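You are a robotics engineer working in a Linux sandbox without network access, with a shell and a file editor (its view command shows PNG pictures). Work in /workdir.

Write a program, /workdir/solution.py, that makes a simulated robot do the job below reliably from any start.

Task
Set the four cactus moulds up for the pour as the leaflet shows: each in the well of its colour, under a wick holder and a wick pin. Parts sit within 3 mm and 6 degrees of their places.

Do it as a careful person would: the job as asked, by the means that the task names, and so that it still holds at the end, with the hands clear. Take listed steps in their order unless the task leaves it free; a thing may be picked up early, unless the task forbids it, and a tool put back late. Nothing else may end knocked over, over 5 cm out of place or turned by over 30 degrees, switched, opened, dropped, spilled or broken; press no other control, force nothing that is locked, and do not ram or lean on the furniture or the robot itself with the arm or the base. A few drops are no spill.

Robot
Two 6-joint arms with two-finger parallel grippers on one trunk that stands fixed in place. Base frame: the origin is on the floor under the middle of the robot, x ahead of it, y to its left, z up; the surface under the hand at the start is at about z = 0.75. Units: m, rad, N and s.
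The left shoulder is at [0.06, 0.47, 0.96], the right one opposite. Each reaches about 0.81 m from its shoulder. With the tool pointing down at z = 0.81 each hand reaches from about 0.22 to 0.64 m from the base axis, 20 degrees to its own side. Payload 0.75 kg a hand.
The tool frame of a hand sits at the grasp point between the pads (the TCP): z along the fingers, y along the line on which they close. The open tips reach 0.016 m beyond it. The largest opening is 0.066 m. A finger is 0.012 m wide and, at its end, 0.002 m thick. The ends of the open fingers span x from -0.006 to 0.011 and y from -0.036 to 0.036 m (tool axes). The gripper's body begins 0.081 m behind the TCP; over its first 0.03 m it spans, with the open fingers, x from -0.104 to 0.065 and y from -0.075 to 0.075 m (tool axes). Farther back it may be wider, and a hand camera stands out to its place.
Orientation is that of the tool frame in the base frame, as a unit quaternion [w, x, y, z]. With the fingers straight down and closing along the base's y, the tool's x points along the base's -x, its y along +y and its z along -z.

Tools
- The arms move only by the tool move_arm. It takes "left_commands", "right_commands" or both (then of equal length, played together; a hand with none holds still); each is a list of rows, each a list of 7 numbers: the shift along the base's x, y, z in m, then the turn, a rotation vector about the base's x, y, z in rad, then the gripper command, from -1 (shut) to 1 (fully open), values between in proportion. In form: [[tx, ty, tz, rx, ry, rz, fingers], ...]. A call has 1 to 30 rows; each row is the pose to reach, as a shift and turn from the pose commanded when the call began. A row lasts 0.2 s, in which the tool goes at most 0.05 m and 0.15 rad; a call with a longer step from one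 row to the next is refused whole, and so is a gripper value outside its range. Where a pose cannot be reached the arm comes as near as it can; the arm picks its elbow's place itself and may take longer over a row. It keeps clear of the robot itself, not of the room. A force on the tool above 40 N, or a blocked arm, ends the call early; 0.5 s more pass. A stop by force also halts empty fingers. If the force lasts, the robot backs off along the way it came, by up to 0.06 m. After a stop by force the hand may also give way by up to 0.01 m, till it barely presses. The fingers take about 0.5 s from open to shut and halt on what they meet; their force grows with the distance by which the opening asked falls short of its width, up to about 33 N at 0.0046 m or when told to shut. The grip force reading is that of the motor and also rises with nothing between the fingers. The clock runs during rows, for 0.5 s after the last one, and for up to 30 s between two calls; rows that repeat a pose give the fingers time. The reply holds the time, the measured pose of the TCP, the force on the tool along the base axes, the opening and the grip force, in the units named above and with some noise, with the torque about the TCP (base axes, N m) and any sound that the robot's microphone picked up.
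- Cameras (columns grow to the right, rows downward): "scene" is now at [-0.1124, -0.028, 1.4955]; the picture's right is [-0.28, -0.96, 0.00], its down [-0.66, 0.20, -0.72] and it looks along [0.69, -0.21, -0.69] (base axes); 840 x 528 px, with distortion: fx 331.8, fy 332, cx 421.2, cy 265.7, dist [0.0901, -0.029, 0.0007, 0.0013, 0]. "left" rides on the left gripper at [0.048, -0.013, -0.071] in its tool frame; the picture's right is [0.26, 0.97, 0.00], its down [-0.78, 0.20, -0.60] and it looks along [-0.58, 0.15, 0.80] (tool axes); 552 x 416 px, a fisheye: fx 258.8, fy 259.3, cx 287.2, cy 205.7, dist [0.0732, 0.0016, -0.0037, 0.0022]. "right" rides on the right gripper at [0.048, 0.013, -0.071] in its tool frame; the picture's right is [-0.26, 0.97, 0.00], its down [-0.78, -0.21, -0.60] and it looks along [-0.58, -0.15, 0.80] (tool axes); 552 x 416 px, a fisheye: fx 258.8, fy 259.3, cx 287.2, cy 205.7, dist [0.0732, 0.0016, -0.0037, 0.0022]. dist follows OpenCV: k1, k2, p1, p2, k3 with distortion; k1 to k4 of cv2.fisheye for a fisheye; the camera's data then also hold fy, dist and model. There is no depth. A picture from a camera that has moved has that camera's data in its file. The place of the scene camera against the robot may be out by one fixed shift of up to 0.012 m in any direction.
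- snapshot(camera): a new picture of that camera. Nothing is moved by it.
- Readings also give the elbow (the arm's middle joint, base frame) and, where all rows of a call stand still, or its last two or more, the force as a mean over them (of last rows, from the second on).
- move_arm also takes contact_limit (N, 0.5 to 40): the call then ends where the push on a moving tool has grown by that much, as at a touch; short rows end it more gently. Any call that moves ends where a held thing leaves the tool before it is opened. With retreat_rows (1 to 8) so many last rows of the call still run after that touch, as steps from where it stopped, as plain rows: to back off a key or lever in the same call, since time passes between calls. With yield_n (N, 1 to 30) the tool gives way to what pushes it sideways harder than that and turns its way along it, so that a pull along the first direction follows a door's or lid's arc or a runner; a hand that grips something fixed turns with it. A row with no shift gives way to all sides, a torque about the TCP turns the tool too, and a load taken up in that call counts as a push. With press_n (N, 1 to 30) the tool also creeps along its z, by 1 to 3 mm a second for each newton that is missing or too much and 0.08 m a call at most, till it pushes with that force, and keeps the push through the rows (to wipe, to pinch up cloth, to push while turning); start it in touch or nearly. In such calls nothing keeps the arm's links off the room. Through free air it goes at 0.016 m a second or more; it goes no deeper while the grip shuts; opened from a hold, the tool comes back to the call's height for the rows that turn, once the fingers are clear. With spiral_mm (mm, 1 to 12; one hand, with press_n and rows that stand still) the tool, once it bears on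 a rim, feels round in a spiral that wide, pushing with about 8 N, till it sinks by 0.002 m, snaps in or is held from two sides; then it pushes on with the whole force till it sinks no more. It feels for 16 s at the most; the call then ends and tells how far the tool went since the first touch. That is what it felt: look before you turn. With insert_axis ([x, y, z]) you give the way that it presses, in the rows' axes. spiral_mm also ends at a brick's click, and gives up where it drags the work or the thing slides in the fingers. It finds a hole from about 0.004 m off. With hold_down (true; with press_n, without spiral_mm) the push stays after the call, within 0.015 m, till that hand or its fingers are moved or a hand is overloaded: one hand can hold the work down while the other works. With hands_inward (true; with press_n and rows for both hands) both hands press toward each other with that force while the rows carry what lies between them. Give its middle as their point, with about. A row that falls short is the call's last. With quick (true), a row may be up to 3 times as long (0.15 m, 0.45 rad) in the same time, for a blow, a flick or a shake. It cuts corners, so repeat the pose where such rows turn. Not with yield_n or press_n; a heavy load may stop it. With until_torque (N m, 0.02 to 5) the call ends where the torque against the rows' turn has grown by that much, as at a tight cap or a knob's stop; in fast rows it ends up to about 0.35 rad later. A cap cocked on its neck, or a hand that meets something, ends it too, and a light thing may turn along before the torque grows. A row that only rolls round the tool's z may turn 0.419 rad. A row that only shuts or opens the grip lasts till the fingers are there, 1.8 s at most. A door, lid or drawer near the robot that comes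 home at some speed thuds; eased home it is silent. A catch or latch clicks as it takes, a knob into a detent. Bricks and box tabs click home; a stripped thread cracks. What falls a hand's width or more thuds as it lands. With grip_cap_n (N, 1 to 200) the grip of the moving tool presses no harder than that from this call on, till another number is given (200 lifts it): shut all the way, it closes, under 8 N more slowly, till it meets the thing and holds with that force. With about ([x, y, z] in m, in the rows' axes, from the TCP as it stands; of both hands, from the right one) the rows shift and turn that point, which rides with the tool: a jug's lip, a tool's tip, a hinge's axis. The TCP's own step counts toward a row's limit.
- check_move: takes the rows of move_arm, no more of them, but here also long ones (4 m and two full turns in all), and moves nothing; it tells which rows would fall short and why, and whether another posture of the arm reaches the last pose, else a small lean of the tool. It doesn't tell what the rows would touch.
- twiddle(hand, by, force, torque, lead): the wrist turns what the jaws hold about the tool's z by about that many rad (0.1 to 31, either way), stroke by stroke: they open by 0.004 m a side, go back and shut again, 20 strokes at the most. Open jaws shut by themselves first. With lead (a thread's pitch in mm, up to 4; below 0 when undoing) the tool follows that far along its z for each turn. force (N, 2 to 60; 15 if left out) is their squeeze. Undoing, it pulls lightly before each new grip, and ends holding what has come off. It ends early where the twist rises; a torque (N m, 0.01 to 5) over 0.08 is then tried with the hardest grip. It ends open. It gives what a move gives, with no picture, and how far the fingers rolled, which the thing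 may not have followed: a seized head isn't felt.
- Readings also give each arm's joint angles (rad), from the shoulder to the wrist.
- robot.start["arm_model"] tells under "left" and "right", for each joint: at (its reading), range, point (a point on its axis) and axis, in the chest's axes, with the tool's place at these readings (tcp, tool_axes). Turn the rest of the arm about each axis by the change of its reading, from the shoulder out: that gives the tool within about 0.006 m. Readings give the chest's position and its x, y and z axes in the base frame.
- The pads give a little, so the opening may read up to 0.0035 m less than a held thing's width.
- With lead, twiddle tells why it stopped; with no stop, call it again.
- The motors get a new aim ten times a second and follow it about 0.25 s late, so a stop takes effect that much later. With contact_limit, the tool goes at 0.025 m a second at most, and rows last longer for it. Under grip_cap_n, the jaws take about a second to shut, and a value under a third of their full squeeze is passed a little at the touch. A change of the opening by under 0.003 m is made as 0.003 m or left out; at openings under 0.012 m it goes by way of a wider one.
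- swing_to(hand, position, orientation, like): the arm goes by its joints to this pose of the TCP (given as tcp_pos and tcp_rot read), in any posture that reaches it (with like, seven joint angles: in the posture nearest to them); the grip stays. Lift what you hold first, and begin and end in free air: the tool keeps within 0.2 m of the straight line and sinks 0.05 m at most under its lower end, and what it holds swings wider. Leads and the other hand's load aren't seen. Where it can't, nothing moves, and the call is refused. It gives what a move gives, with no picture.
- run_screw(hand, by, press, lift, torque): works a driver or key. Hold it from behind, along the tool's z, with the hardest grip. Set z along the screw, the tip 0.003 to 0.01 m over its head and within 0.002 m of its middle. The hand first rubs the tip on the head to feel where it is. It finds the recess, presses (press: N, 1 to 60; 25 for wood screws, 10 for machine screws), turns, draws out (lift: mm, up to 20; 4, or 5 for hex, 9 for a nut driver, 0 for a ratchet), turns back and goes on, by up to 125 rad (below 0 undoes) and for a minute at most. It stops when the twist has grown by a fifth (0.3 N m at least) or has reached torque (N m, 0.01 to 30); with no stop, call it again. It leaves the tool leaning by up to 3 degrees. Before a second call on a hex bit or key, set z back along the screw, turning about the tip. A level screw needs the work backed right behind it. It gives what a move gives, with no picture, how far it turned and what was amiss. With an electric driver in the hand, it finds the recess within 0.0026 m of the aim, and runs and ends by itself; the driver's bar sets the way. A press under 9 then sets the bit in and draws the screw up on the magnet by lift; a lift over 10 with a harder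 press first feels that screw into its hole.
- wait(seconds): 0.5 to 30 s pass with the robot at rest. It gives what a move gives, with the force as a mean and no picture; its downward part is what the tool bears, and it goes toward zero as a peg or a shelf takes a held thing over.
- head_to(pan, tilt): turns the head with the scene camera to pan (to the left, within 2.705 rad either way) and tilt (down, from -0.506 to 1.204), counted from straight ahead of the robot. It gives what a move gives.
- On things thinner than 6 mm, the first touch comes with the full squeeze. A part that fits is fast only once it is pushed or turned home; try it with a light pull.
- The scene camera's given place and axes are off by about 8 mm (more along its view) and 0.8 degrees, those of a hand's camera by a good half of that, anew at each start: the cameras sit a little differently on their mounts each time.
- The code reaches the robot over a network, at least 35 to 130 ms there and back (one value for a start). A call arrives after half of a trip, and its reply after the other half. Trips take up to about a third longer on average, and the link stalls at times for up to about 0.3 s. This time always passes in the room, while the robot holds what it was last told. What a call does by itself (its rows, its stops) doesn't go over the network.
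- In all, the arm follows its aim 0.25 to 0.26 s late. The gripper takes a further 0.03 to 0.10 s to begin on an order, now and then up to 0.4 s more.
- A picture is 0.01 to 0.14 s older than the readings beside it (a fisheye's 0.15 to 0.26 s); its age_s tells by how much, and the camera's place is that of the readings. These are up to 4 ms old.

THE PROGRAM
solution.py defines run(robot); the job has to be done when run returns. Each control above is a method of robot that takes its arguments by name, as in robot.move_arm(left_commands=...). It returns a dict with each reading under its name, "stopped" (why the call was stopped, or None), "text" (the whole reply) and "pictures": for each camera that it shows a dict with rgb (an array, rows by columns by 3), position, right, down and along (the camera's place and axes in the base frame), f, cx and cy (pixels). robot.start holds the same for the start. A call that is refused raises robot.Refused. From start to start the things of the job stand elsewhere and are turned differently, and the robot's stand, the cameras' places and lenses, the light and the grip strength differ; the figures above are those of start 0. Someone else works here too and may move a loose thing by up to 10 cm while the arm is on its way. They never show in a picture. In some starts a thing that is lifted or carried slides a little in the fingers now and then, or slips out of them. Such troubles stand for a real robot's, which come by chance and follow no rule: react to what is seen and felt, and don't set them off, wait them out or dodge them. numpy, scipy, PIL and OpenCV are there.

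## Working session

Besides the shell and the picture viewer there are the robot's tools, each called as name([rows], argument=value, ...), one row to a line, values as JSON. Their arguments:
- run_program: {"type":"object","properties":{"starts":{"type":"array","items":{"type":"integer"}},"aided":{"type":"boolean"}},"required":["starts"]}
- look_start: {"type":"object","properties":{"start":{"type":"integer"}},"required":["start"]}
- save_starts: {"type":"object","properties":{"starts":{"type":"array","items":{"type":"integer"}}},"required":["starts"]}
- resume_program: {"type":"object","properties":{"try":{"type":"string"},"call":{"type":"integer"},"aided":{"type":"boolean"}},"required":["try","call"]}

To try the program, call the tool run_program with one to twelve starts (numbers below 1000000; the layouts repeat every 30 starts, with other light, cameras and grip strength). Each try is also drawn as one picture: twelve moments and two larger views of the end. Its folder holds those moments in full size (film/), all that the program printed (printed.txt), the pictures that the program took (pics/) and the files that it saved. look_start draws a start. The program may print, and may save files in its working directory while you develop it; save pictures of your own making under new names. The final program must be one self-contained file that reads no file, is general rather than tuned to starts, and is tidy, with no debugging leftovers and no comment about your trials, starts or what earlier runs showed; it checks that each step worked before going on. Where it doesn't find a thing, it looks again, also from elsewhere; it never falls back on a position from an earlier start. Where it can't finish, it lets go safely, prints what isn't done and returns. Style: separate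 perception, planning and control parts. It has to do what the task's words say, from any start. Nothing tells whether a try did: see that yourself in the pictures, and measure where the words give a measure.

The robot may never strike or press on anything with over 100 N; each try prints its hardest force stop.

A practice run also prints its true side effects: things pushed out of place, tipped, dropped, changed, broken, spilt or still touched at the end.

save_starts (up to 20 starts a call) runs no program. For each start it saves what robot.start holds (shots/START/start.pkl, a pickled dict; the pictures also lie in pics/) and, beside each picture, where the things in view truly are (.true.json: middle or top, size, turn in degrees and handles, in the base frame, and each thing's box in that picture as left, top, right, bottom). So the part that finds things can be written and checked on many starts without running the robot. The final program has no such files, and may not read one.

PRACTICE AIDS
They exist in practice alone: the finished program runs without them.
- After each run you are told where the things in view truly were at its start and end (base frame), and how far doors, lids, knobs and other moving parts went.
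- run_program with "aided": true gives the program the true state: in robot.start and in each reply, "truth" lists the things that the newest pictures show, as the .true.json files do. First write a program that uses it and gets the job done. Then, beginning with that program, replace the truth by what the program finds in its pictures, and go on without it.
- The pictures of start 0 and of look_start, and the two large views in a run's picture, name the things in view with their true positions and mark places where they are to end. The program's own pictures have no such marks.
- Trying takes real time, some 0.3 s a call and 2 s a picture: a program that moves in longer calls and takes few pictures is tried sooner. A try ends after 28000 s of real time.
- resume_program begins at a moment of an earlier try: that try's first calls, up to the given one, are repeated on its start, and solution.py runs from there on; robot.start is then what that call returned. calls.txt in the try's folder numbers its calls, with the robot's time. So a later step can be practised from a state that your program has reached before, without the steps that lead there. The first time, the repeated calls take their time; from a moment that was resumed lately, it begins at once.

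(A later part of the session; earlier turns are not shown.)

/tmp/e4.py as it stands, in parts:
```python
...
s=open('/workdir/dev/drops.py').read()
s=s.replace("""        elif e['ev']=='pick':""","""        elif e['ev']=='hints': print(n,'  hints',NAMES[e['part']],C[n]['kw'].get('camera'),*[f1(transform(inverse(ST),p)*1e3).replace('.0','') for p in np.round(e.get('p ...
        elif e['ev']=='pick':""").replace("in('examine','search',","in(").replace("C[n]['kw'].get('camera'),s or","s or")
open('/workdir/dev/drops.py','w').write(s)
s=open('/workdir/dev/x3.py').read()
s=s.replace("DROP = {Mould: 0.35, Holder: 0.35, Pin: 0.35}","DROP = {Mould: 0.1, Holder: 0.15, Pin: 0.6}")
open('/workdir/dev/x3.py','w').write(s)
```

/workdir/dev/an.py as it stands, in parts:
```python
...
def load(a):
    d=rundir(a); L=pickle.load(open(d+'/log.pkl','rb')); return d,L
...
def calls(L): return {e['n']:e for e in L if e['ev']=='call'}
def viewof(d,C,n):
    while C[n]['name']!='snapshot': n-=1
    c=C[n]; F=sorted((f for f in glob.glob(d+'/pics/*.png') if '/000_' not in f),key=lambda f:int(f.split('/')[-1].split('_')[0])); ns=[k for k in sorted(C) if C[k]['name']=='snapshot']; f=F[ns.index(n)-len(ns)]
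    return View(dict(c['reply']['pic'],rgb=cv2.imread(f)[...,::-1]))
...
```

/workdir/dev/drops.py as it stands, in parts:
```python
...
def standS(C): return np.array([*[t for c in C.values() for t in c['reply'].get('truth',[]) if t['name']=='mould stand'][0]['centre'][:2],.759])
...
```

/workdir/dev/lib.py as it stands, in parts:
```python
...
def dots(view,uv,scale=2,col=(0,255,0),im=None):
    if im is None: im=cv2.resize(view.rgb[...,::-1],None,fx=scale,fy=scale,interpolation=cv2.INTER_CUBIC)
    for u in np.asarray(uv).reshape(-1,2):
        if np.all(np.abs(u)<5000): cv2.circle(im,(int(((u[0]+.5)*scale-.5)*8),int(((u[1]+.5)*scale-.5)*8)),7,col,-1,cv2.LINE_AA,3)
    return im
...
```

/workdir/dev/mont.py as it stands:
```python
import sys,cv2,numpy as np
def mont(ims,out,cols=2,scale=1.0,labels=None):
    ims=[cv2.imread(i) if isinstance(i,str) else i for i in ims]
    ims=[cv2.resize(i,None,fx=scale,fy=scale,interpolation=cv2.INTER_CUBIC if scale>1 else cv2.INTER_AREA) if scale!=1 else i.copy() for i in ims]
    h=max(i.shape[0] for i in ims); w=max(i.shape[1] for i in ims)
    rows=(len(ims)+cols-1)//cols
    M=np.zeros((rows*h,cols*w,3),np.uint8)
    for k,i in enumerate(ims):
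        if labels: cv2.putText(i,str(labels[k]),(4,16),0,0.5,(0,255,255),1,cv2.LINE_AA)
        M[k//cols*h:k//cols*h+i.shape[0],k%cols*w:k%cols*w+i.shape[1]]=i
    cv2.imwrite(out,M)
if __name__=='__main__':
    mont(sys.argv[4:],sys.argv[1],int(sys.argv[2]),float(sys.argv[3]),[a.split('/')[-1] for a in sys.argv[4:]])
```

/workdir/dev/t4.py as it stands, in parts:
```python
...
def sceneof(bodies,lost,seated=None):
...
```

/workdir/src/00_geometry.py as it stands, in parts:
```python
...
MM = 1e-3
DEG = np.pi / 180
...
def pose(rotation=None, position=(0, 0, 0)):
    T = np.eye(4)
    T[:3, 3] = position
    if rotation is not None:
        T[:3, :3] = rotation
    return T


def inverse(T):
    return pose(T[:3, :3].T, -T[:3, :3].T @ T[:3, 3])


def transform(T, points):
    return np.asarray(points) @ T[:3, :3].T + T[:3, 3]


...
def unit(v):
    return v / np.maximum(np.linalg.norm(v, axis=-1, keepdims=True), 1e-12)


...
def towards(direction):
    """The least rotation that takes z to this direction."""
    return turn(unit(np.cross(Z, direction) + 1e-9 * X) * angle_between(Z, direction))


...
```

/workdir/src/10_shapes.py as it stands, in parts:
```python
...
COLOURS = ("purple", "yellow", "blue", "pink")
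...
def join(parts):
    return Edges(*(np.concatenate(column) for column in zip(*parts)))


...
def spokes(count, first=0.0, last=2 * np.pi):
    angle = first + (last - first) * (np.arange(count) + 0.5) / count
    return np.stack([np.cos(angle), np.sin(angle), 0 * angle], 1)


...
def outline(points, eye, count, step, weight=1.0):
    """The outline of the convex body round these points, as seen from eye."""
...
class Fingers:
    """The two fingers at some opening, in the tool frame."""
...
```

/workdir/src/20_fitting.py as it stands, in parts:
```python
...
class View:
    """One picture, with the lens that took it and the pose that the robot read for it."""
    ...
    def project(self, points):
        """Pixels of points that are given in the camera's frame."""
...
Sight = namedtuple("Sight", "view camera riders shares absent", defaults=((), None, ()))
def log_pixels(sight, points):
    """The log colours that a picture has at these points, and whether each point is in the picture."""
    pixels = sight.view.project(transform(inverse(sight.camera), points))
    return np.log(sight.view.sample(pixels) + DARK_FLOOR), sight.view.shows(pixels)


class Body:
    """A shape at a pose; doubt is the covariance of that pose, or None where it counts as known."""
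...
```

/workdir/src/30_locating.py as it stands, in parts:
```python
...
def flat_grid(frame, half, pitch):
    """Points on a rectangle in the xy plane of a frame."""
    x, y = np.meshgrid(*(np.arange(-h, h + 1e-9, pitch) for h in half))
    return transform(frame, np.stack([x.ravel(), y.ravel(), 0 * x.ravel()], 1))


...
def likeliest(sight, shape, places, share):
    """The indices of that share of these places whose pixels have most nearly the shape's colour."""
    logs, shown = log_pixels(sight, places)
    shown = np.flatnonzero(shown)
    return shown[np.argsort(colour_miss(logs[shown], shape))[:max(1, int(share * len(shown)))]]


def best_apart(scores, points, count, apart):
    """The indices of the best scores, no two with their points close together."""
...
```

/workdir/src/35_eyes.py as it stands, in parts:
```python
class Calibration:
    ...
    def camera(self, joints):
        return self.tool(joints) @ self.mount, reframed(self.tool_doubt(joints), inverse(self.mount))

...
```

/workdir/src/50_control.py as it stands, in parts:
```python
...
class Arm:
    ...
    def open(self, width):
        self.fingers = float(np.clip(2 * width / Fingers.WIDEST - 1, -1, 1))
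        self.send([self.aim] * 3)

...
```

run_program(starts=[402,413])

```text
start 402: the program ran to its end; ended at 731 s after 462 calls; force stops 0; side effects: none; picture: runs/029_start402/film.png
truly, at the start (base frame, m): pink cactus mould middle [0.415, 0.185, 0.779], turned -90.0 degrees; three-hole wick holder middle [0.415, -0.33, 0.773], turned -90.0 degrees; wick pin middle [0.285, -0.29, 0.792], turned -90.0 degrees; blue cactus mould middle [0.315, 0.185, 0.779], turned -90.0 degrees; three-hole wick holder middle [0.415, -0.37, 0.773], turned -90.0 degrees; wick pin middle [0.285, -0.34, 0.792], turned -90.0 degrees; yellow cactus mould middle [0.415, 0.097, 0.779], turned -90.0 degrees; three-hole wick holder middle [0.415, -0.41, 0.773], turned -90.0 degrees; wick pin middle [0.285, -0.39, 0.792], turned -90.0 degrees; purple cactus mould middle [0.315, 0.097, 0.779], turned -90.0 degrees; three-hole wick holder middle [0.415, -0.45, 0.773], turned -90.0 degrees; wick pin middle [0.285, -0.44, 0.792], turned -90.0 degrees; mould stand middle [0.415, -0.12, 0.789], turned -90.0 degrees; cactus mould board middle [0.355, -0.12, 0.778], turned -90.0 degrees; seven-cup succulent mould middle [0.561, -0.163, 0.836], turned -80.0 degrees; brown mailer box middle [0.552, 0.3, 0.763], turned -88.0 degrees
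truly, at the end (base frame, m): pink cactus mould middle [0.415, 0.0, 0.787], turned -90.0 degrees; three-hole wick holder middle [0.415, -0.001, 0.81], turned -90.0 degrees; wick pin middle [0.415, -0.001, 0.799], turned -92.0 degrees; blue cactus mould middle [0.415, -0.08, 0.787], turned -91.0 degrees; three-hole wick holder middle [0.415, -0.081, 0.81], turned -90.0 degrees; wick pin middle [0.415, -0.081, 0.799], turned -90.0 degrees; yellow cactus mould middle [0.415, -0.16, 0.787], turned -90.0 degrees; three-hole wick holder middle [0.415, -0.16, 0.81], turned -90.0 degrees; wick pin middle [0.415, -0.16, 0.799], turned -93.0 degrees; purple cactus mould middle [0.414, -0.241, 0.787], turned -90.0 degrees; three-hole wick holder middle [0.414, -0.24, 0.81], turned -90.0 degrees; wick pin middle [0.414, -0.241, 0.799], turned -90.0 degrees; small flower mould middle [0.535, -0.633, 0.756], turned -65.0 degrees; flat daisy mould middle [0.573, -0.561, 0.755], turned -77.0 degrees; cactus mould middle [0.538, -0.688, 0.769], turned -90.0 degrees; ink pad middle [0.6, 0.445, 0.758], turned -90.0 degrees
truly, parts that move: kitchen scale tare button slides from 0 (shut) to 2 (open) mm: -0 at the start, -0 to -0 on the way, -0 at the end; tool case lid turns from 0 (shut) to 100 (open) degrees: -0 at the start, -0 to -0 on the way, -0 at the end

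start 413: the program ran to its end; ended at 729 s after 464 calls; force stops 0; side effects: none; picture: runs/029_start413/film.png
truly, at the start (base frame, m): pink cactus mould middle [0.415, 0.235, 0.779], turned -90.0 degrees; three-hole wick holder middle [0.415, -0.28, 0.773], turned -90.0 degrees; wick pin middle [0.285, -0.24, 0.792], turned -90.0 degrees; blue cactus mould middle [0.315, 0.235, 0.779], turned -90.0 degrees; three-hole wick holder middle [0.415, -0.32, 0.773], turned -90.0 degrees; wick pin middle [0.285, -0.29, 0.792], turned -90.0 degrees; yellow cactus mould middle [0.415, 0.147, 0.779], turned -90.0 degrees; three-hole wick holder middle [0.415, -0.36, 0.773], turned -90.0 degrees; wick pin middle [0.285, -0.34, 0.792], turned -90.0 degrees; purple cactus mould middle [0.315, 0.147, 0.779], turned -90.0 degrees; three-hole wick holder middle [0.415, -0.4, 0.773], turned -90.0 degrees; wick pin middle [0.285, -0.39, 0.792], turned -90.0 degrees; mould stand middle [0.415, -0.07, 0.789], turned -90.0 degrees; cactus mould board middle [0.355, -0.07, 0.778], turned -90.0 degrees; brown mailer box middle [0.552, 0.35, 0.763], turned -88.0 degrees; round candle glass middle [0.56, 0.21, 0.773], turned -90.0 degrees
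truly, at the end (base frame, m): pink cactus mould middle [0.415, 0.05, 0.787], turned -90.0 degrees; three-hole wick holder middle [0.415, 0.05, 0.81], turned -90.0 degrees; wick pin middle [0.414, 0.05, 0.799], turned -89.0 degrees; blue cactus mould middle [0.414, -0.03, 0.787], turned -90.0 degrees; three-hole wick holder middle [0.415, -0.03, 0.81], turned -90.0 degrees; wick pin middle [0.414, -0.031, 0.799], turned -92.0 degrees; yellow cactus mould middle [0.415, -0.11, 0.787], turned -90.0 degrees; three-hole wick holder middle [0.415, -0.11, 0.81], turned -90.0 degrees; wick pin middle [0.415, -0.11, 0.799], turned -89.0 degrees; purple cactus mould middle [0.415, -0.19, 0.787], turned -90.0 degrees; three-hole wick holder middle [0.415, -0.189, 0.81], turned -90.0 degrees; wick pin middle [0.415, -0.19, 0.799], turned -90.0 degrees; small flower mould middle [0.534, -0.583, 0.756], turned -65.0 degrees; cactus mould middle [0.537, -0.638, 0.769], turned -90.0 degrees; flat daisy mould middle [0.573, -0.511, 0.755], turned -77.0 degrees; ink pad middle [0.6, 0.495, 0.758], turned -90.0 degrees
truly, parts that move: kitchen scale tare button slides from 0 (shut) to 2 (open) mm: -0 at the start, -0 to -0 on the way, -0 at the end; tool case lid turns from 0 (shut) to 100 (open) degrees: -0 at the start, -0 to -0 on the way, -0 at the end
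advance: a part isn't where it was
```

```bash
cd /workdir; export OMP_NUM_THREADS=1; cat dev/lib.py; python3 - <<'E'
exec(open('/workdir/dev/an.py').read().split('\nif __name__')[0])
ims=[];lab=[]
for a,ns in (('028_start330',[160,163,244,258,262]),('028_start331',[60,66,69]),('028_start334',[38,41,44,124])):
    d,L=load(a);C=calls(L)
    for n in ns:
        ims.append(dots(viewof(d,C,n),[],1)); lab.append(n)
mont(ims,'/workdir/v/a.png',3,1,lab)
E
```

```text
import glob,pickle,sys,time,json
exec(''.join(open(f).read() for f in sorted(glob.glob('/workdir/src/*.py'))))
sys.path.insert(0,'/workdir/dev')
from mont import mont
np.set_printoptions(precision=2,suppress=True,linewidth=200)
def q2R(q): return Rotation.from_quat([q[1],q[2],q[3],q[0]]).as_matrix()
def dots(view,uv,scale=2,col=(0,255,0),im=None):
    if im is None: im=cv2.resize(view.rgb[...,::-1],None,fx=scale,fy=scale,interpolation=cv2.INTER_CUBIC)
    for u in np.asarray(uv).reshape(-1,2):
        if np.all(np.abs(u)<5000): cv2.circle(im,(int(((u[0]+.5)*scale-.5)*8),int(((u[1]+.5)*scale-.5)*8)),7,col,-1,cv2.LINE_AA,3)
    return im
def overlay(view,camera,bodies,blockers=(),scale=1.6):
    im=dots(view,[],scale)
    for b in bodies:
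        e=moved_edges(visible_edges(view,camera,b,list(bodies)+list(blockers)),inverse(camera)@b.at)
        if not len(e.point): continue
        px,n,_=edge_pixels(view,e); o,f=search_edges(view,px,n,e.step,1.5); g=f&(np.abs(o)<1)
        dots(view,px[g],scale,(0,255,0),im); dots(view,px[~g],scale,(0,0,255),im)
    return im
SC=np.array([57.296]*3+[1e3]*3)
def kit(S,d=True):
    S=np.array([S[0],S[1],0.759]); B=[Body(Stand(),pose(None,S)),Body(Board(),pose(None,S+[-0.06,0,0]))]
    B+=[Body(Holder(),pose(None,S+[0,-0.21-0.04*i,0.012])) for i in range(4)]
    B+=[Body(Pin(),pose(None,S+[-0.13,-0.17-0.05*i,0.003])) for i in range(4)]
    B+=[Body(Mould(c),pose(None,S+o),spread(0.01,[2,2,.01]) if d else None) for c,o in zip(COLOURS,([-.1,.217,0],[0,.217,0],[-.1,.305,0],[0,.305,0]))]
    return B
```

View /workdir/v/a.png

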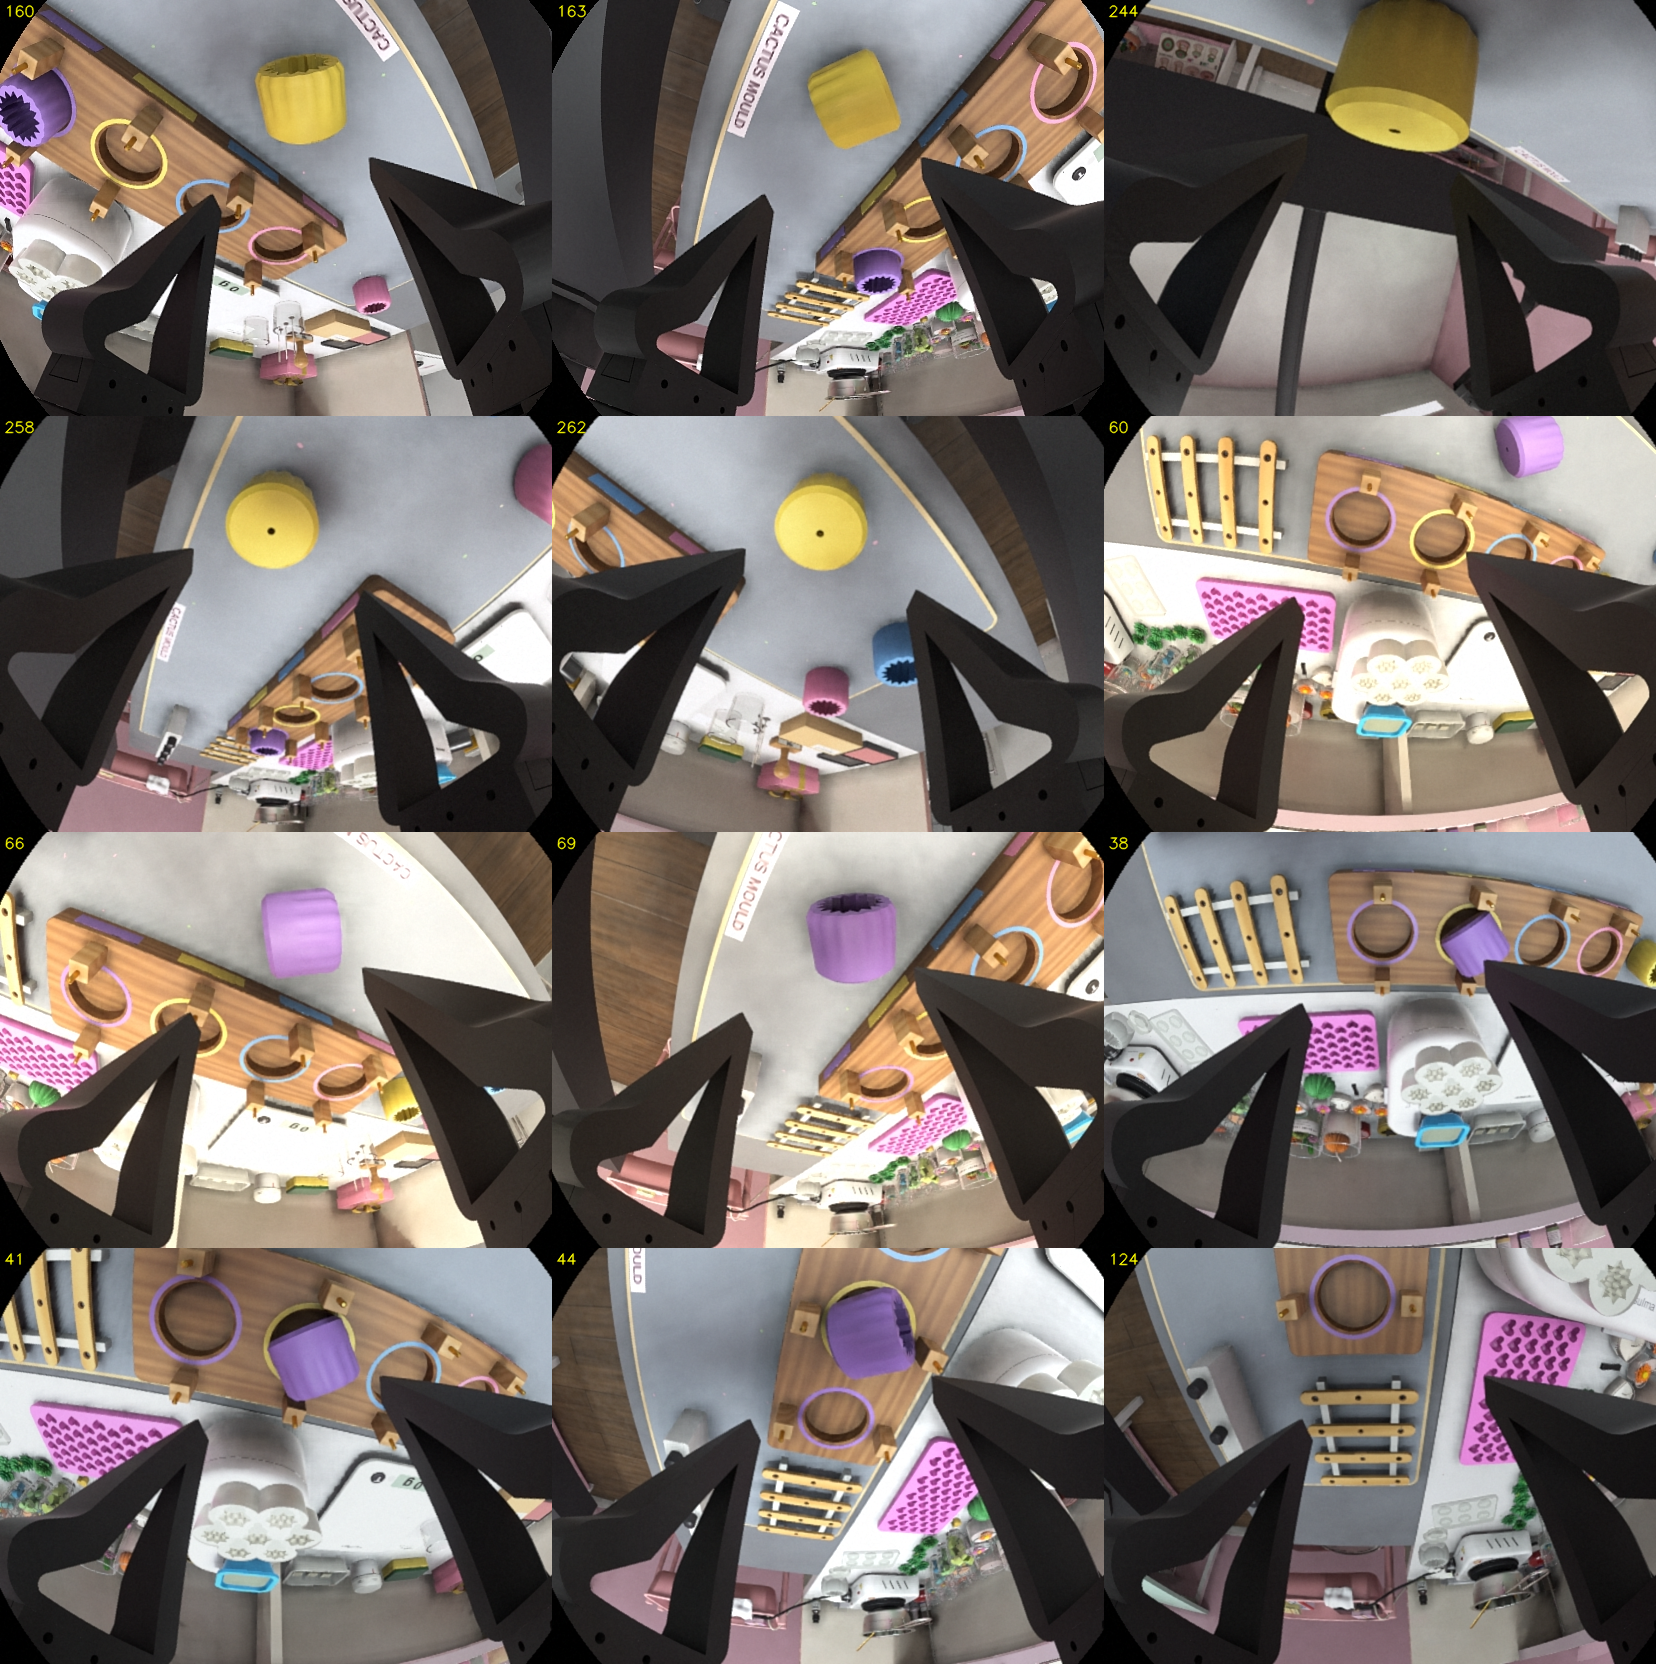

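```bash
cd /workdir; export OMP_NUM_THREADS=1; cat dev/t5.py; cat dev/t9.py; cat > dev/mk_set.py <<'E'
# collects every two-view examination for a mould, with the truth
exec(open('/workdir/dev/drops.py').read().split('\nif __name__')[0])
out=[]
for d in sorted(glob.glob('/workdir/runs/02[1-9]*')+glob.glob('/workdir/runs/03*')):
    if not os.path.exists(d+'/log.pkl'): continue
    L=pickle.load(open(d+'/log.pkl','rb')); C=calls(L)
    if not L[0].get('truth'): continue
    S=standS(C)
    for i,e in enumerate(L):
        if e['ev']!='examine': continue
        F=[x for x in L if x['ev']=='find' and e['n0']<x['n']<=e['n']]
        if not F or not 2<=F[-1]['part']<=5: continue
        f=F[-1]; looks=[x for x in L if x['ev']=='look' and e['n0']<x['n']<=e['n'] and x.get('camera') is not None]
        name=COLOURS[f['part']-2]+' cactus mould'; n=f['n']; tr=None
        while n>0 and tr is None:
            tr=([t for t in C[n]['reply'].get('truth',[]) if t['name']==name] or [None])[0]; n-=1
        ST=looks[-1]['bodies'][1][0]
        Sn=[t for k in sorted(C) if k<=f['n'] for t in C[k]['reply'].get('truth',[]) if t['name']=='mould stand']
        Sx=np.array([*Sn[-1]['centre'][:2],.759]) if Sn else S
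        true=transform(ST,np.array(tr['centre'])-Sx)
        out.append(dict(run=d.split('/')[-1],n=f['n'],part=f['part'],point=e['point'],state=f['state'],true=true,tilt=tr['tilt'],yaw=tr['yaw'],found=f.get('found'),at=f.get('at'),
            looks=[dict(pic=dict(C[[k for k in sorted(C) if k<=x['n'] and C[k]['name']=='snapshot'][-1]]['reply']['pic'],rgb=viewof(d,C,x['n']).rgb.copy()),camera=x['camera'],mount=x['mount'],width=x['width']) for x in looks]))
pickle.dump(out,open('/tmp/mould_set.pkl','wb'))
near=[o for o in out if np.linalg.norm(o['point']-o['true'])<.05]
print(len(out),len(near))
from collections import Counter
print(Counter((o['run'],round(o['tilt']/10)*10) for o in near))
E
python3 dev/mk_set.py; ls -la /tmp/mould_set.pkl
```

```text
# offline: redo the logged two-view finds
exec(open('/workdir/dev/t4.py').read().split('\nif __name__')[0])
def truths(C,n,S,shape):
    key={Mould:'cactus mould',Holder:'holder',Pin:'pin'}[type(shape)]
    return [(np.array(t['centre'])-S,t['tilt']) for k in range(max(1,n-12),n+1) for t in C[k]['reply'].get('truth',[]) if t['name'].endswith(key)]
if __name__=='__main__':
  for a in sys.argv[1:]:
    r,*only=a.split(':'); d,L=load(r); C=calls(L); S=standS(C); looks=[]
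    for e in L:
        if e['ev']=='look' and e.get('camera') is not None: looks.append(e)
        if e['ev']=='find' and e['n']>8 and (not only or str(e['n']) in only):
            st=e['state']; sc,B=sceneof(st['bodies'],st['lost'],st['seated']); part=B[e['part']]; sights=[sightof(d,C,l) for l in looks[-2:]]
            t=time.time(); F=sc.sightings(part,sights); T=truths(C,e['n'],S,part.shape); out=[]
            for f in F[:2]:
                c=transform(inverse(sc.stand.at)@f.at,Z*part.shape.HEIGHT/2); m=min([(np.linalg.norm(c-p),tl) for p,tl in T]+[(9,0)])
                hs=' h'+'/'.join('%d'%(100*head_support(s,transform(f.at,[Pin.middle]))[0]) for s in sights) if isinstance(part.shape,Pin) else ''
                out.append('%s %d/%d s%.0f%s E%.0f t%d'%(desc(sc,part.shape,f.at),f.matched,f.sought,f.score,hs,m[0]*1e3,m[1]))
            print(r[-2:],e['n'],NAMES[e['part']],' ; '.join(out) or '-','%.0fs'%(time.time()-t),flush=True)
# how often has a displaced part a plan?  args: kind layout count
exec(open('/workdir/dev/lib.py').read())
class R: pass
def setup(s,kind):
    r=R(); r.start=pickle.load(open(f'/workdir/shots/{s}/start.pkl','rb'))
    T=json.load(open(f'/workdir/shots/{s}/pics/000_scene.true.json')); T=T if isinstance(T,list) else T['things']
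    S=[t['centre'] for t in T if t['name']=='mould stand'][0]
    j=Job(r); sc=j.scene; B=kit(S); sc.stand.at,sc.board.at=B[0].at,B[1].at; sc.lost=[]
    for p,b in zip(sc.parts[4:]+sc.parts[:4],B[2:]): p.at=b.at
    return j,sc
def fill(sc,n):
    for seat in SEATS[:n]:
        goal=sc.seat_pose(seat); part=min(sc.suited(seat),key=lambda part: np.linalg.norm((part.at-goal)[:3,3])); part.at=goal; sc.accept(part)
def sample(s,kind,rng,way=0,spreadmm=30):
    j,sc=setup(s,kind); n={'M':0,'H':4,'P':8}[kind[0]]+rng.integers(4); fill(sc,n); seat=SEATS[n]; goal=sc.seat_pose(seat)
    part=min(sc.suited(seat),key=lambda part: np.linalg.norm((part.at-goal)[:3,3])); sh=part.shape; home=part.at; rel=Relief(pieces_of(sc.placed(part)))
    while True:
        if kind=='Mm': p=home[:3,3]+turn(Z*rng.uniform(0,7))@X*rng.uniform(.02,.1)
        else: p=home[:3,3]+(goal-home)[:3,3]*rng.uniform()+rng.normal(0,spreadmm*1e-3,3)
        rest=spin(rng.uniform(0,7) if kind[0]!='H' else rng.normal(0,.3))@rests(sh)[way][0]; at=shifted(rest,[p[0],p[1],0]); pts=np.vstack(sh.pieces)
        if isinstance(sh,Pin): pts=np.vstack([pts,np.linspace(0,.044,20)[:,None]*Z])
        at=shifted(at,Z*rel.depth(at[None],pts,0)[0]); W=transform(at,pts); low=W[:,2].min(); sup=W[(W[:,2]<low+.0006)]; sup=sup[rel.height(sup)>low-.001]
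        mid=transform(at,sh.middle)
        if len(sup)<2 or low>BOARD+.024 or np.abs(transform(inverse(sc.board.at),mid)[:2]/Board.HALF).max()>.97: continue
        if np.linalg.norm(sup.mean(0)[:2]-mid[:2])<(.02 if kind[0]=='H' else .004) and (kind!='Mm' or low<BOARD+.001): break
    part.at=at; return j,sc,part,goal
if __name__=='__main__':
  kind,way,N=sys.argv[1],int(sys.argv[2]),int(sys.argv[3])
  if len(sys.argv)>4: exec(open(sys.argv[4]).read())
  rng=np.random.default_rng(1); bad=[]; t=time.time()
  for k in range(N):
    s=(3,1,6,4,2)[k%5]; j,sc,part,goal=sample(s,kind,rng,way)
    if plan_leg(sc,j.arms,part,goal) is None:
        T=inverse(sc.stand.at)@part.at; bad.append('%d:%s/%d'%(s,','.join('%d'%v for v in transform(T,part.shape.middle)*1e3),heading(T[:3,0 if kind=='H' else 2])/DEG))
  print(kind,way,'no plan %d of %d'%(len(bad),N),' '.join(bad[:24]),'%.1fs each'%((time.time()-t)/N))
342 240
Counter({('027_start304', 40): 39, ('027_start301', 180): 32, ('027_start303', 90): 30, ('027_start310', 80): 29, ('027_start304', 0): 15, ('027_start310', 50): 10, ('028_start334', 0): 9, ('028_start334', 70): 8, ('027_start304', 90): 7, ('028_start332', 40): 7, ('027_start304', 20): 6, ('028_start331', 90): 6, ('028_start336', 0): 5, ('024_start58', 0): 4, ('027_start301', 90): 4, ('028_start330', 90): 3, ('028_start331', 0): 3, ('028_start332', 0): 3, ('028_start333', 90): 3, ('025_start33', 0): 2, ('028_start330', 0): 2, ('028_start333', 0): 2, ('021_start37', 0): 1, ('024_start38', 0): 1, ('024_start41', 0): 1, ('024_start41', 10): 1, ('025_start38', 0): 1, ('025_start55', 0): 1, ('026_start235', 0): 1, ('026_start279', 30): 1, ('028_start330', 180): 1, ('028_start333', 20): 1, ('028_start334', 90): 1})
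-rw-r--r-- 1 agent agent 474261379 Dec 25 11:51 /tmp/mould_set.pkl
```

```bash
cd /workdir; export OMP_NUM_THREADS=1; cat dev/t4.py | head -30; python3 - <<'E'
import pickle,numpy as np
from collections import Counter
O=pickle.load(open('/tmp/mould_set.pkl','rb')); c=Counter(); keep=[]
rng=np.random.default_rng(0)
for o in O:
    near=np.linalg.norm(o['point']-o['true'])<.05
    k=(o['run'],o['part'],round(o['tilt']/10),tuple(np.round(o['true']*100))) if near else (o['run'],o['part'],'far')
    c[k]+=1
    if c[k]<=(5 if near else 6): keep.append(o)
print(len(keep),sum(np.linalg.norm(o['point']-o['true'])<.05 for o in keep))
pickle.dump(keep,open('/tmp/mould_set.pkl','wb'))
E
```

```text
# offline: two-view finding of dropped pins in logged looks
exec(open('/workdir/dev/drops.py').read().split('\nif __name__')[0])
def sightof(d,C,e):
    f=Body(Fingers(e['width']),inverse(e['mount'])); R=[f]
    if e['load']: R+=carried([Body(heldshape(e),e['load'][0])],f.at)
    return Sight(viewof(d,C,e['n']),e['camera'],R)
def sceneof(bodies,lost,seated=None):
    sc=Scene(); B=[sc.board,sc.stand]+sc.parts
    for b,s in zip(B,bodies): b.at,b.doubt=s
    sc.lost=[B[k] for k in lost]
    if seated is None:
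        for p in sc.parts:
            if p.at is not None and p not in sc.lost: sc.accept(p)
    else:
        for (k,c),i in seated.items(): s=Seat(eval(k),c); sc.seated[s]=B[i]; sc.on_stand[s]=inverse(sc.stand.at)@B[i].at
    return sc,B
def desc(sc,shape,at):
    T=inverse(sc.stand.at)@at; return f1(transform(T,[0,0,shape.HEIGHT/2])*1e3)+'t%d z%d'%(angle_between(T[:3,2],Z)/DEG,heading(T[:3,2])/DEG)
if __name__=='__main__':
  rng=np.random.default_rng(0)
  for r in sys.argv[1:]:
    d,L=load(r); C=calls(L); S=standS(C); got=[]
    for e in L:
        if e['ev']=='look' and e.get('camera') is not None:
            for t in C[e['n']]['reply'].get('truth',[]):
                if t['name']=='wick pin' and t['tilt']>8 and t['centre'][2]<.81:
                    c=np.array(t['centre'])-S; p=transform(e['bodies'][1][0],c+(Z*.022 if t['tilt']<45 else 0)); s=sightof(d,C,e); q=transform(inverse(e['camera']),p)
                    if .11<np.linalg.norm(q)<.24 and s.view.shows(s.view.project(q),40) and not covered(s,p[None],[])[0]: got.append((e,s,c,p,t['tilt']))
    pairs=[(a,b) for a in got for b in got if np.linalg.norm(a[2]-b[2])<.002 and angle_between(a[1].camera[:3,3]-a[3],b[1].camera[:3,3]-b[3])>18*DEG]
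    print(r,len(got),len(pairs))
167 122
```

```bash
cd /workdir; export OMP_NUM_THREADS=1; cat > dev/p1.py <<'E'
def hue_of(logs):
    return logs - logs.mean(-1, keepdims=True)


def tint_near(sight, shape, spot):
    """The hue that the shape's colour has in this picture, from the pixels most like it round this spot."""
    points = flat_grid(pose(towards(spot - sight.camera[:3, 3]), spot), (32 * MM, 32 * MM), 2 * MM)
    return np.median(hue_of(log_pixels(sight, points[likeliest(sight, shape, points, 0.25)])[0]), 0)


def barrel_support(sight, shape, tint, middles, axes, probe):
    """How well (up to 1) the picture shows a mould's outline for each middle and axis: its tint inside, another outside."""
    out = spokes(24) @ towards(middles.mean(0) - sight.camera[:3, 3]).T
    along = (axes @ out.T)[..., None]
    radius, height = (np.array(shape.PROFILE) - [0, shape.middle[2]]).T
    ring = np.argmax(np.sqrt(1 - along ** 2) * radius + along * height, 2)
    rim = middles[:, None] + radius[ring, None] * unit(out - along * axes[:, None]) + height[ring, None] * axes[:, None]
    logs, shown = log_pixels(sight, rim + np.array([-1, 1])[:, None, None, None] * probe * out)
    inner, outer = np.clip(1.5 - np.linalg.norm(hue_of(logs) - tint, axis=-1) / (TAU * np.linalg.norm(tint) + 0.02), 0, 1)
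    return np.mean((inner - outer) * shown.all(0), 1)

TAU=0.4
def rough_moulds(sights, shape, spot):
    rng, tints = np.random.default_rng(0), [tint_near(sight, shape, spot) for sight in sights]
    middles, axes = spot[None], np.zeros((1, 3))
    for shift, tilt, keep in ((12 * MM, 1, 30), (4 * MM, 0.3, 20), (2 * MM, 0.12, 12), (1 * MM, 0.06, 3)):
        middles, axes = (np.repeat(v, 2400 // len(v), 0) for v in (middles, axes))
        middles, axes = middles + shift * rng.standard_normal(middles.shape), unit(axes + tilt * rng.standard_normal(axes.shape))
        support = np.mean([barrel_support(sight, shape, tint, middles, axes, 1.5 * MM + 0.6 * shift) for sight, tint in zip(sights, tints)], 0)
        best = best_apart(support, (axes[:, None] * axes[..., None]).reshape(-1, 9), keep, 0.3)
        middles, axes = middles[best], axes[best]
    return middles, axes, support[best]
E
cat > dev/t14.py <<'E'
exec(open('/workdir/dev/t4.py').read().split('\nif __name__')[0])
exec(open('/workdir/dev/p1.py').read())
O=pickle.load(open('/tmp/mould_set.pkl','rb'))
def sights_of(o): return [Sight(View(l['pic']),l['camera'],[Body(Fingers(l['width']),inverse(l['mount']))]) for l in o['looks']]
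if __name__=='__main__':
  last=None
  for i,o in enumerate(O):
    st=o['state']; sc,B=sceneof(st['bodies'],st['lost'],st['seated']); part=B[o['part']]; sights=sights_of(o)
    t=time.time(); m,a,s=rough_moulds(sights,part.shape,o['point']); near=np.linalg.norm(o['point']-o['true'])<.05
    k=(o['run'],o['part'],o['tilt']//10,near)
    if k!=last: print(); print(o['run'][-3:],NAMES[o['part']],'t%d'%o['tilt'] if near else 'far',end=': ')
    last=k
    tl=lambda a:np.arccos(abs(a[2]))/DEG
    print('#%d %d'%(i,100*s[0])+(' e%d t%s'%(np.linalg.norm(m[0]-o['true'])*1e3,'/'.join('%d'%tl(x) for x in a[:2])) if near else ''),end='| ')
  print('%.2f'%(time.time()-t))
E
python3 dev/t14.py
```

```text
t37 Mpi t0: #0 89 e2 t3/9| 
t38 Mye t0: #1 91 e1 t1/11| 
t41 Mpu t0: #2 99 e0 t1/13| 
t41 Mpi t11: #3 76 e5 t32/23| 
t58 Mpu t0: #4 99 e1 t8/5| #5 99 e2 t4/20| #6 99 e1 t1/13| 
t58 Mpi t0: #7 79 e4 t64/25| 
t33 Mye t0: #8 95 e0 t0/13| #9 74 e2 t8/11| 
t38 Mpu t0: #10 99 e1 t2/15| 
t55 Mye t0: #11 86 e2 t3/9| 
235 Mpi t0: #12 99 e1 t4/8| 
279 Mbl t29: #13 84 e1 t19/32| 
301 Mpu t90: #14 98 e1 t89/88| 
301 Mbl t90: #15 99 e0 t85/66| #16 99 e1 t89/77| 
301 Mbl t180: #17 77 e3 t26/88| #18 62 e22 t46/62| 
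301 Mbl far: #19 38| #20 57| #21 61| 
301 Mbl t180: #22 79 e2 t76/88| #23 80 e3 t25/84| #24 76 e4 t20/78| 
301 Mbl far: #25 33| #26 55| #27 61| 
301 Mpi far: #28 12| 
301 Mpi t90: #29 98 e1 t88/79| 
303 Mpu t90: #30 74 e6 t82/85| 
303 Mpu far: #31 42| #32 48| #33 35| #34 46| #35 67| #36 41| 
303 Mpu t90: #37 70 e3 t89/83| #38 67 e1 t83/84| #39 67 e2 t85/82| #40 67 e0 t82/84| #41 70 e2 t88/78| 
303 Mpi far: #42 52| 
303 Mpi t90: #43 65 e1 t89/60| #44 86 e2 t89/79| #45 82 e1 t88/52| 
303 Mpi far: #46 65| 
303 Mpi t90: #47 76 e2 t83/87| #48 81 e2 t88/77| 
303 Mpi far: #49 45| #50 43| #51 45| #52 27| 
304 Mpi t0: #53 86 e6 t9/17| 
304 Mpu far: #54 33| #55 49| #56 40| 
304 Mpu t90: #57 99 e1 t88/78| #58 94 e0 t88/78| #59 93 e1 t89/75| #60 95 e1 t89/77| #61 96 e2 t89/77| #62 95 e1 t89/77| 
304 Mye t35: #63 81 e2 t43/57| #64 63 e3 t76/46| #65 73 e5 t46/33| #66 78 e3 t43/60| 
304 Mye far: #67 60| 
304 Mye t35: #68 82 e1 t46/41| 
304 Mye far: #69 61| #70 63| #71 61| #72 62| #73 61| 
304 Mye t35: #74 80 e1 t45/41| 
304 Mbl t0: #75 99 e2 t0/13| #76 97 e3 t7/9| #77 98 e3 t2/13| #78 96 e4 t1/13| #79 98 e1 t2/13| #80 98 e3 t3/9| #81 95 e4 t7/8| 
304 Mbl t22: #82 81 e1 t8/12| #83 94 e1 t17/29| #84 94 e1 t20/18| #85 72 e8 t19/7| #86 94 e2 t17/29| 
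310 Mpu t75: #87 65 e2 t73/78| #88 89 e1 t81/73| #89 76 e1 t82/69| #90 85 e3 t56/83| #91 98 e0 t79/69| 
310 Mpu far: #92 30| #93 42| #94 48| #95 51| #96 26| #97 48| 
310 Mpu t75: #98 76 e1 t81/69| #99 94 e1 t84/72| #100 71 e2 t82/43| #101 94 e0 t76/75| #102 97 e1 t76/87| 
310 Mye t48: #103 76 e2 t49/61| #104 80 e1 t52/58| #105 83 e2 t52/56| #106 69 e1 t48/56| #107 80 e0 t52/42| 
330 Mpu t0: #108 96 e2 t0/12| 
330 Mye t90: #109 97 e1 t84/71| #110 85 e1 t87/73| 
330 Mye t180: #111 90 e0 t4/8| 
330 Mye far: #112 40| 
330 Mbl t90: #113 95 e1 t89/77| 
330 Mpi t0: #114 96 e2 t4/11| 
331 Mpu t0: #115 97 e2 t3/12| 
331 Mpu t90: #116 96 e1 t84/83| 
331 Mpu far: #117 28| 
331 Mpu t90: #118 95 e1 t83/72| 
331 Mpu far: #119 28| 
331 Mpu t90: #120 97 e1 t86/80| 
331 Mpu far: #121 21| 
331 Mpu t90: #122 97 e1 t85/86| 
331 Mpu far: #123 22| 
331 Mpu t90: #124 98 e0 t87/74| 
331 Mye t0: #125 58 e1 t7/14| 
331 Mbl t90: #126 99 e0 t88/75| 
331 Mpi t0: #127 70 e3 t9/6| 
332 Mpu t0: #128 97 e1 t7/6| 
332 Mye t35: #129 87 e2 t38/72| #130 85 e1 t41/53| #131 84 e3 t38/33| #132 69 e3 t77/34| #133 87 e1 t42/30| 
332 Mbl t0: #134 98 e2 t1/13| 
332 Mpi t0: #135 97 e0 t3/11| 
333 Mpu t20: #136 98 e1 t19/30| 
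333 Mye t90: #137 97 e1 t85/72| #138 95 e1 t73/88| #139 85 e4 t88/76| 
333 Mbl t0: #140 97 e1 t3/10| 
333 Mpi t0: #141 96 e1 t2/10| 
334 Mpu t70: #142 97 e2 t75/63| 
334 Mpu far: #143 20| #144 59| #145 38| 
334 Mpu t70: #146 92 e2 t73/84| 
334 Mpu far: #147 26| #148 37| 
334 Mpu t70: #149 95 e3 t71/83| 
334 Mpu far: #150 20| 
334 Mpu t70: #151 93 e3 t76/63| #152 93 e1 t72/84| 
334 Mye t0: #153 90 e3 t3/15| #154 89 e3 t4/7| #155 88 e2 t5/7| #156 84 e3 t1/13| #157 90 e3 t2/11| 
334 Mbl t0: #158 97 e2 t8/12| 
334 Mbl t90: #159 96 e1 t89/76| 
334 Mbl t0: #160 91 e0 t1/28| 
334 Mpi t0: #161 92 e3 t8/9| 
336 Mpu t0: #162 99 e0 t0/13| #163 86 e1 t2/9| 
336 Mye t0: #164 65 e3 t5/75| 
336 Mbl t0: #165 99 e0 t7/7| 
336 Mpi t0: #166 78 e1 t5/12| 0.20
```

```bash
cd /workdir; export OMP_NUM_THREADS=1; cat > dev/t15.py <<'E'
exec(open('/workdir/dev/t14.py').read().split('\nif __name__')[0])
ims=[];lab=[]
for i in map(int,sys.argv[1:]):
    o=O[i]; st=o['state']; sc,B=sceneof(st['bodies'],st['lost'],st['seated']); part=B[o['part']]; sights=sights_of(o)
    m,a,s=rough_moulds(sights,part.shape,o['point'])
    for S in sights:
        at=pose(towards(a[0]),m[0]-a[0]*.02); T=inverse(S.camera)@at
        e=outline(part.shape.points,inverse(T)[:3,3],40,0); im=dots(S.view,S.view.project(transform(T,e.point)),1.5)
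        c=np.clip((S.view.project(transform(T,part.shape.middle))*1.5).astype(int),110,np.array(im.shape[1::-1])-110)
        ims.append(im[c[1]-110:c[1]+110,c[0]-110:c[0]+110]); lab.append(i)
mont(ims,'/workdir/v/a.png',8,1,lab)
E
python3 dev/t15.py 3 7 13 14 15 16 17 22 29 30 43 57 63 64 82 87 90 103 109 129 132 137 142 159
```

```text
(no output)
```

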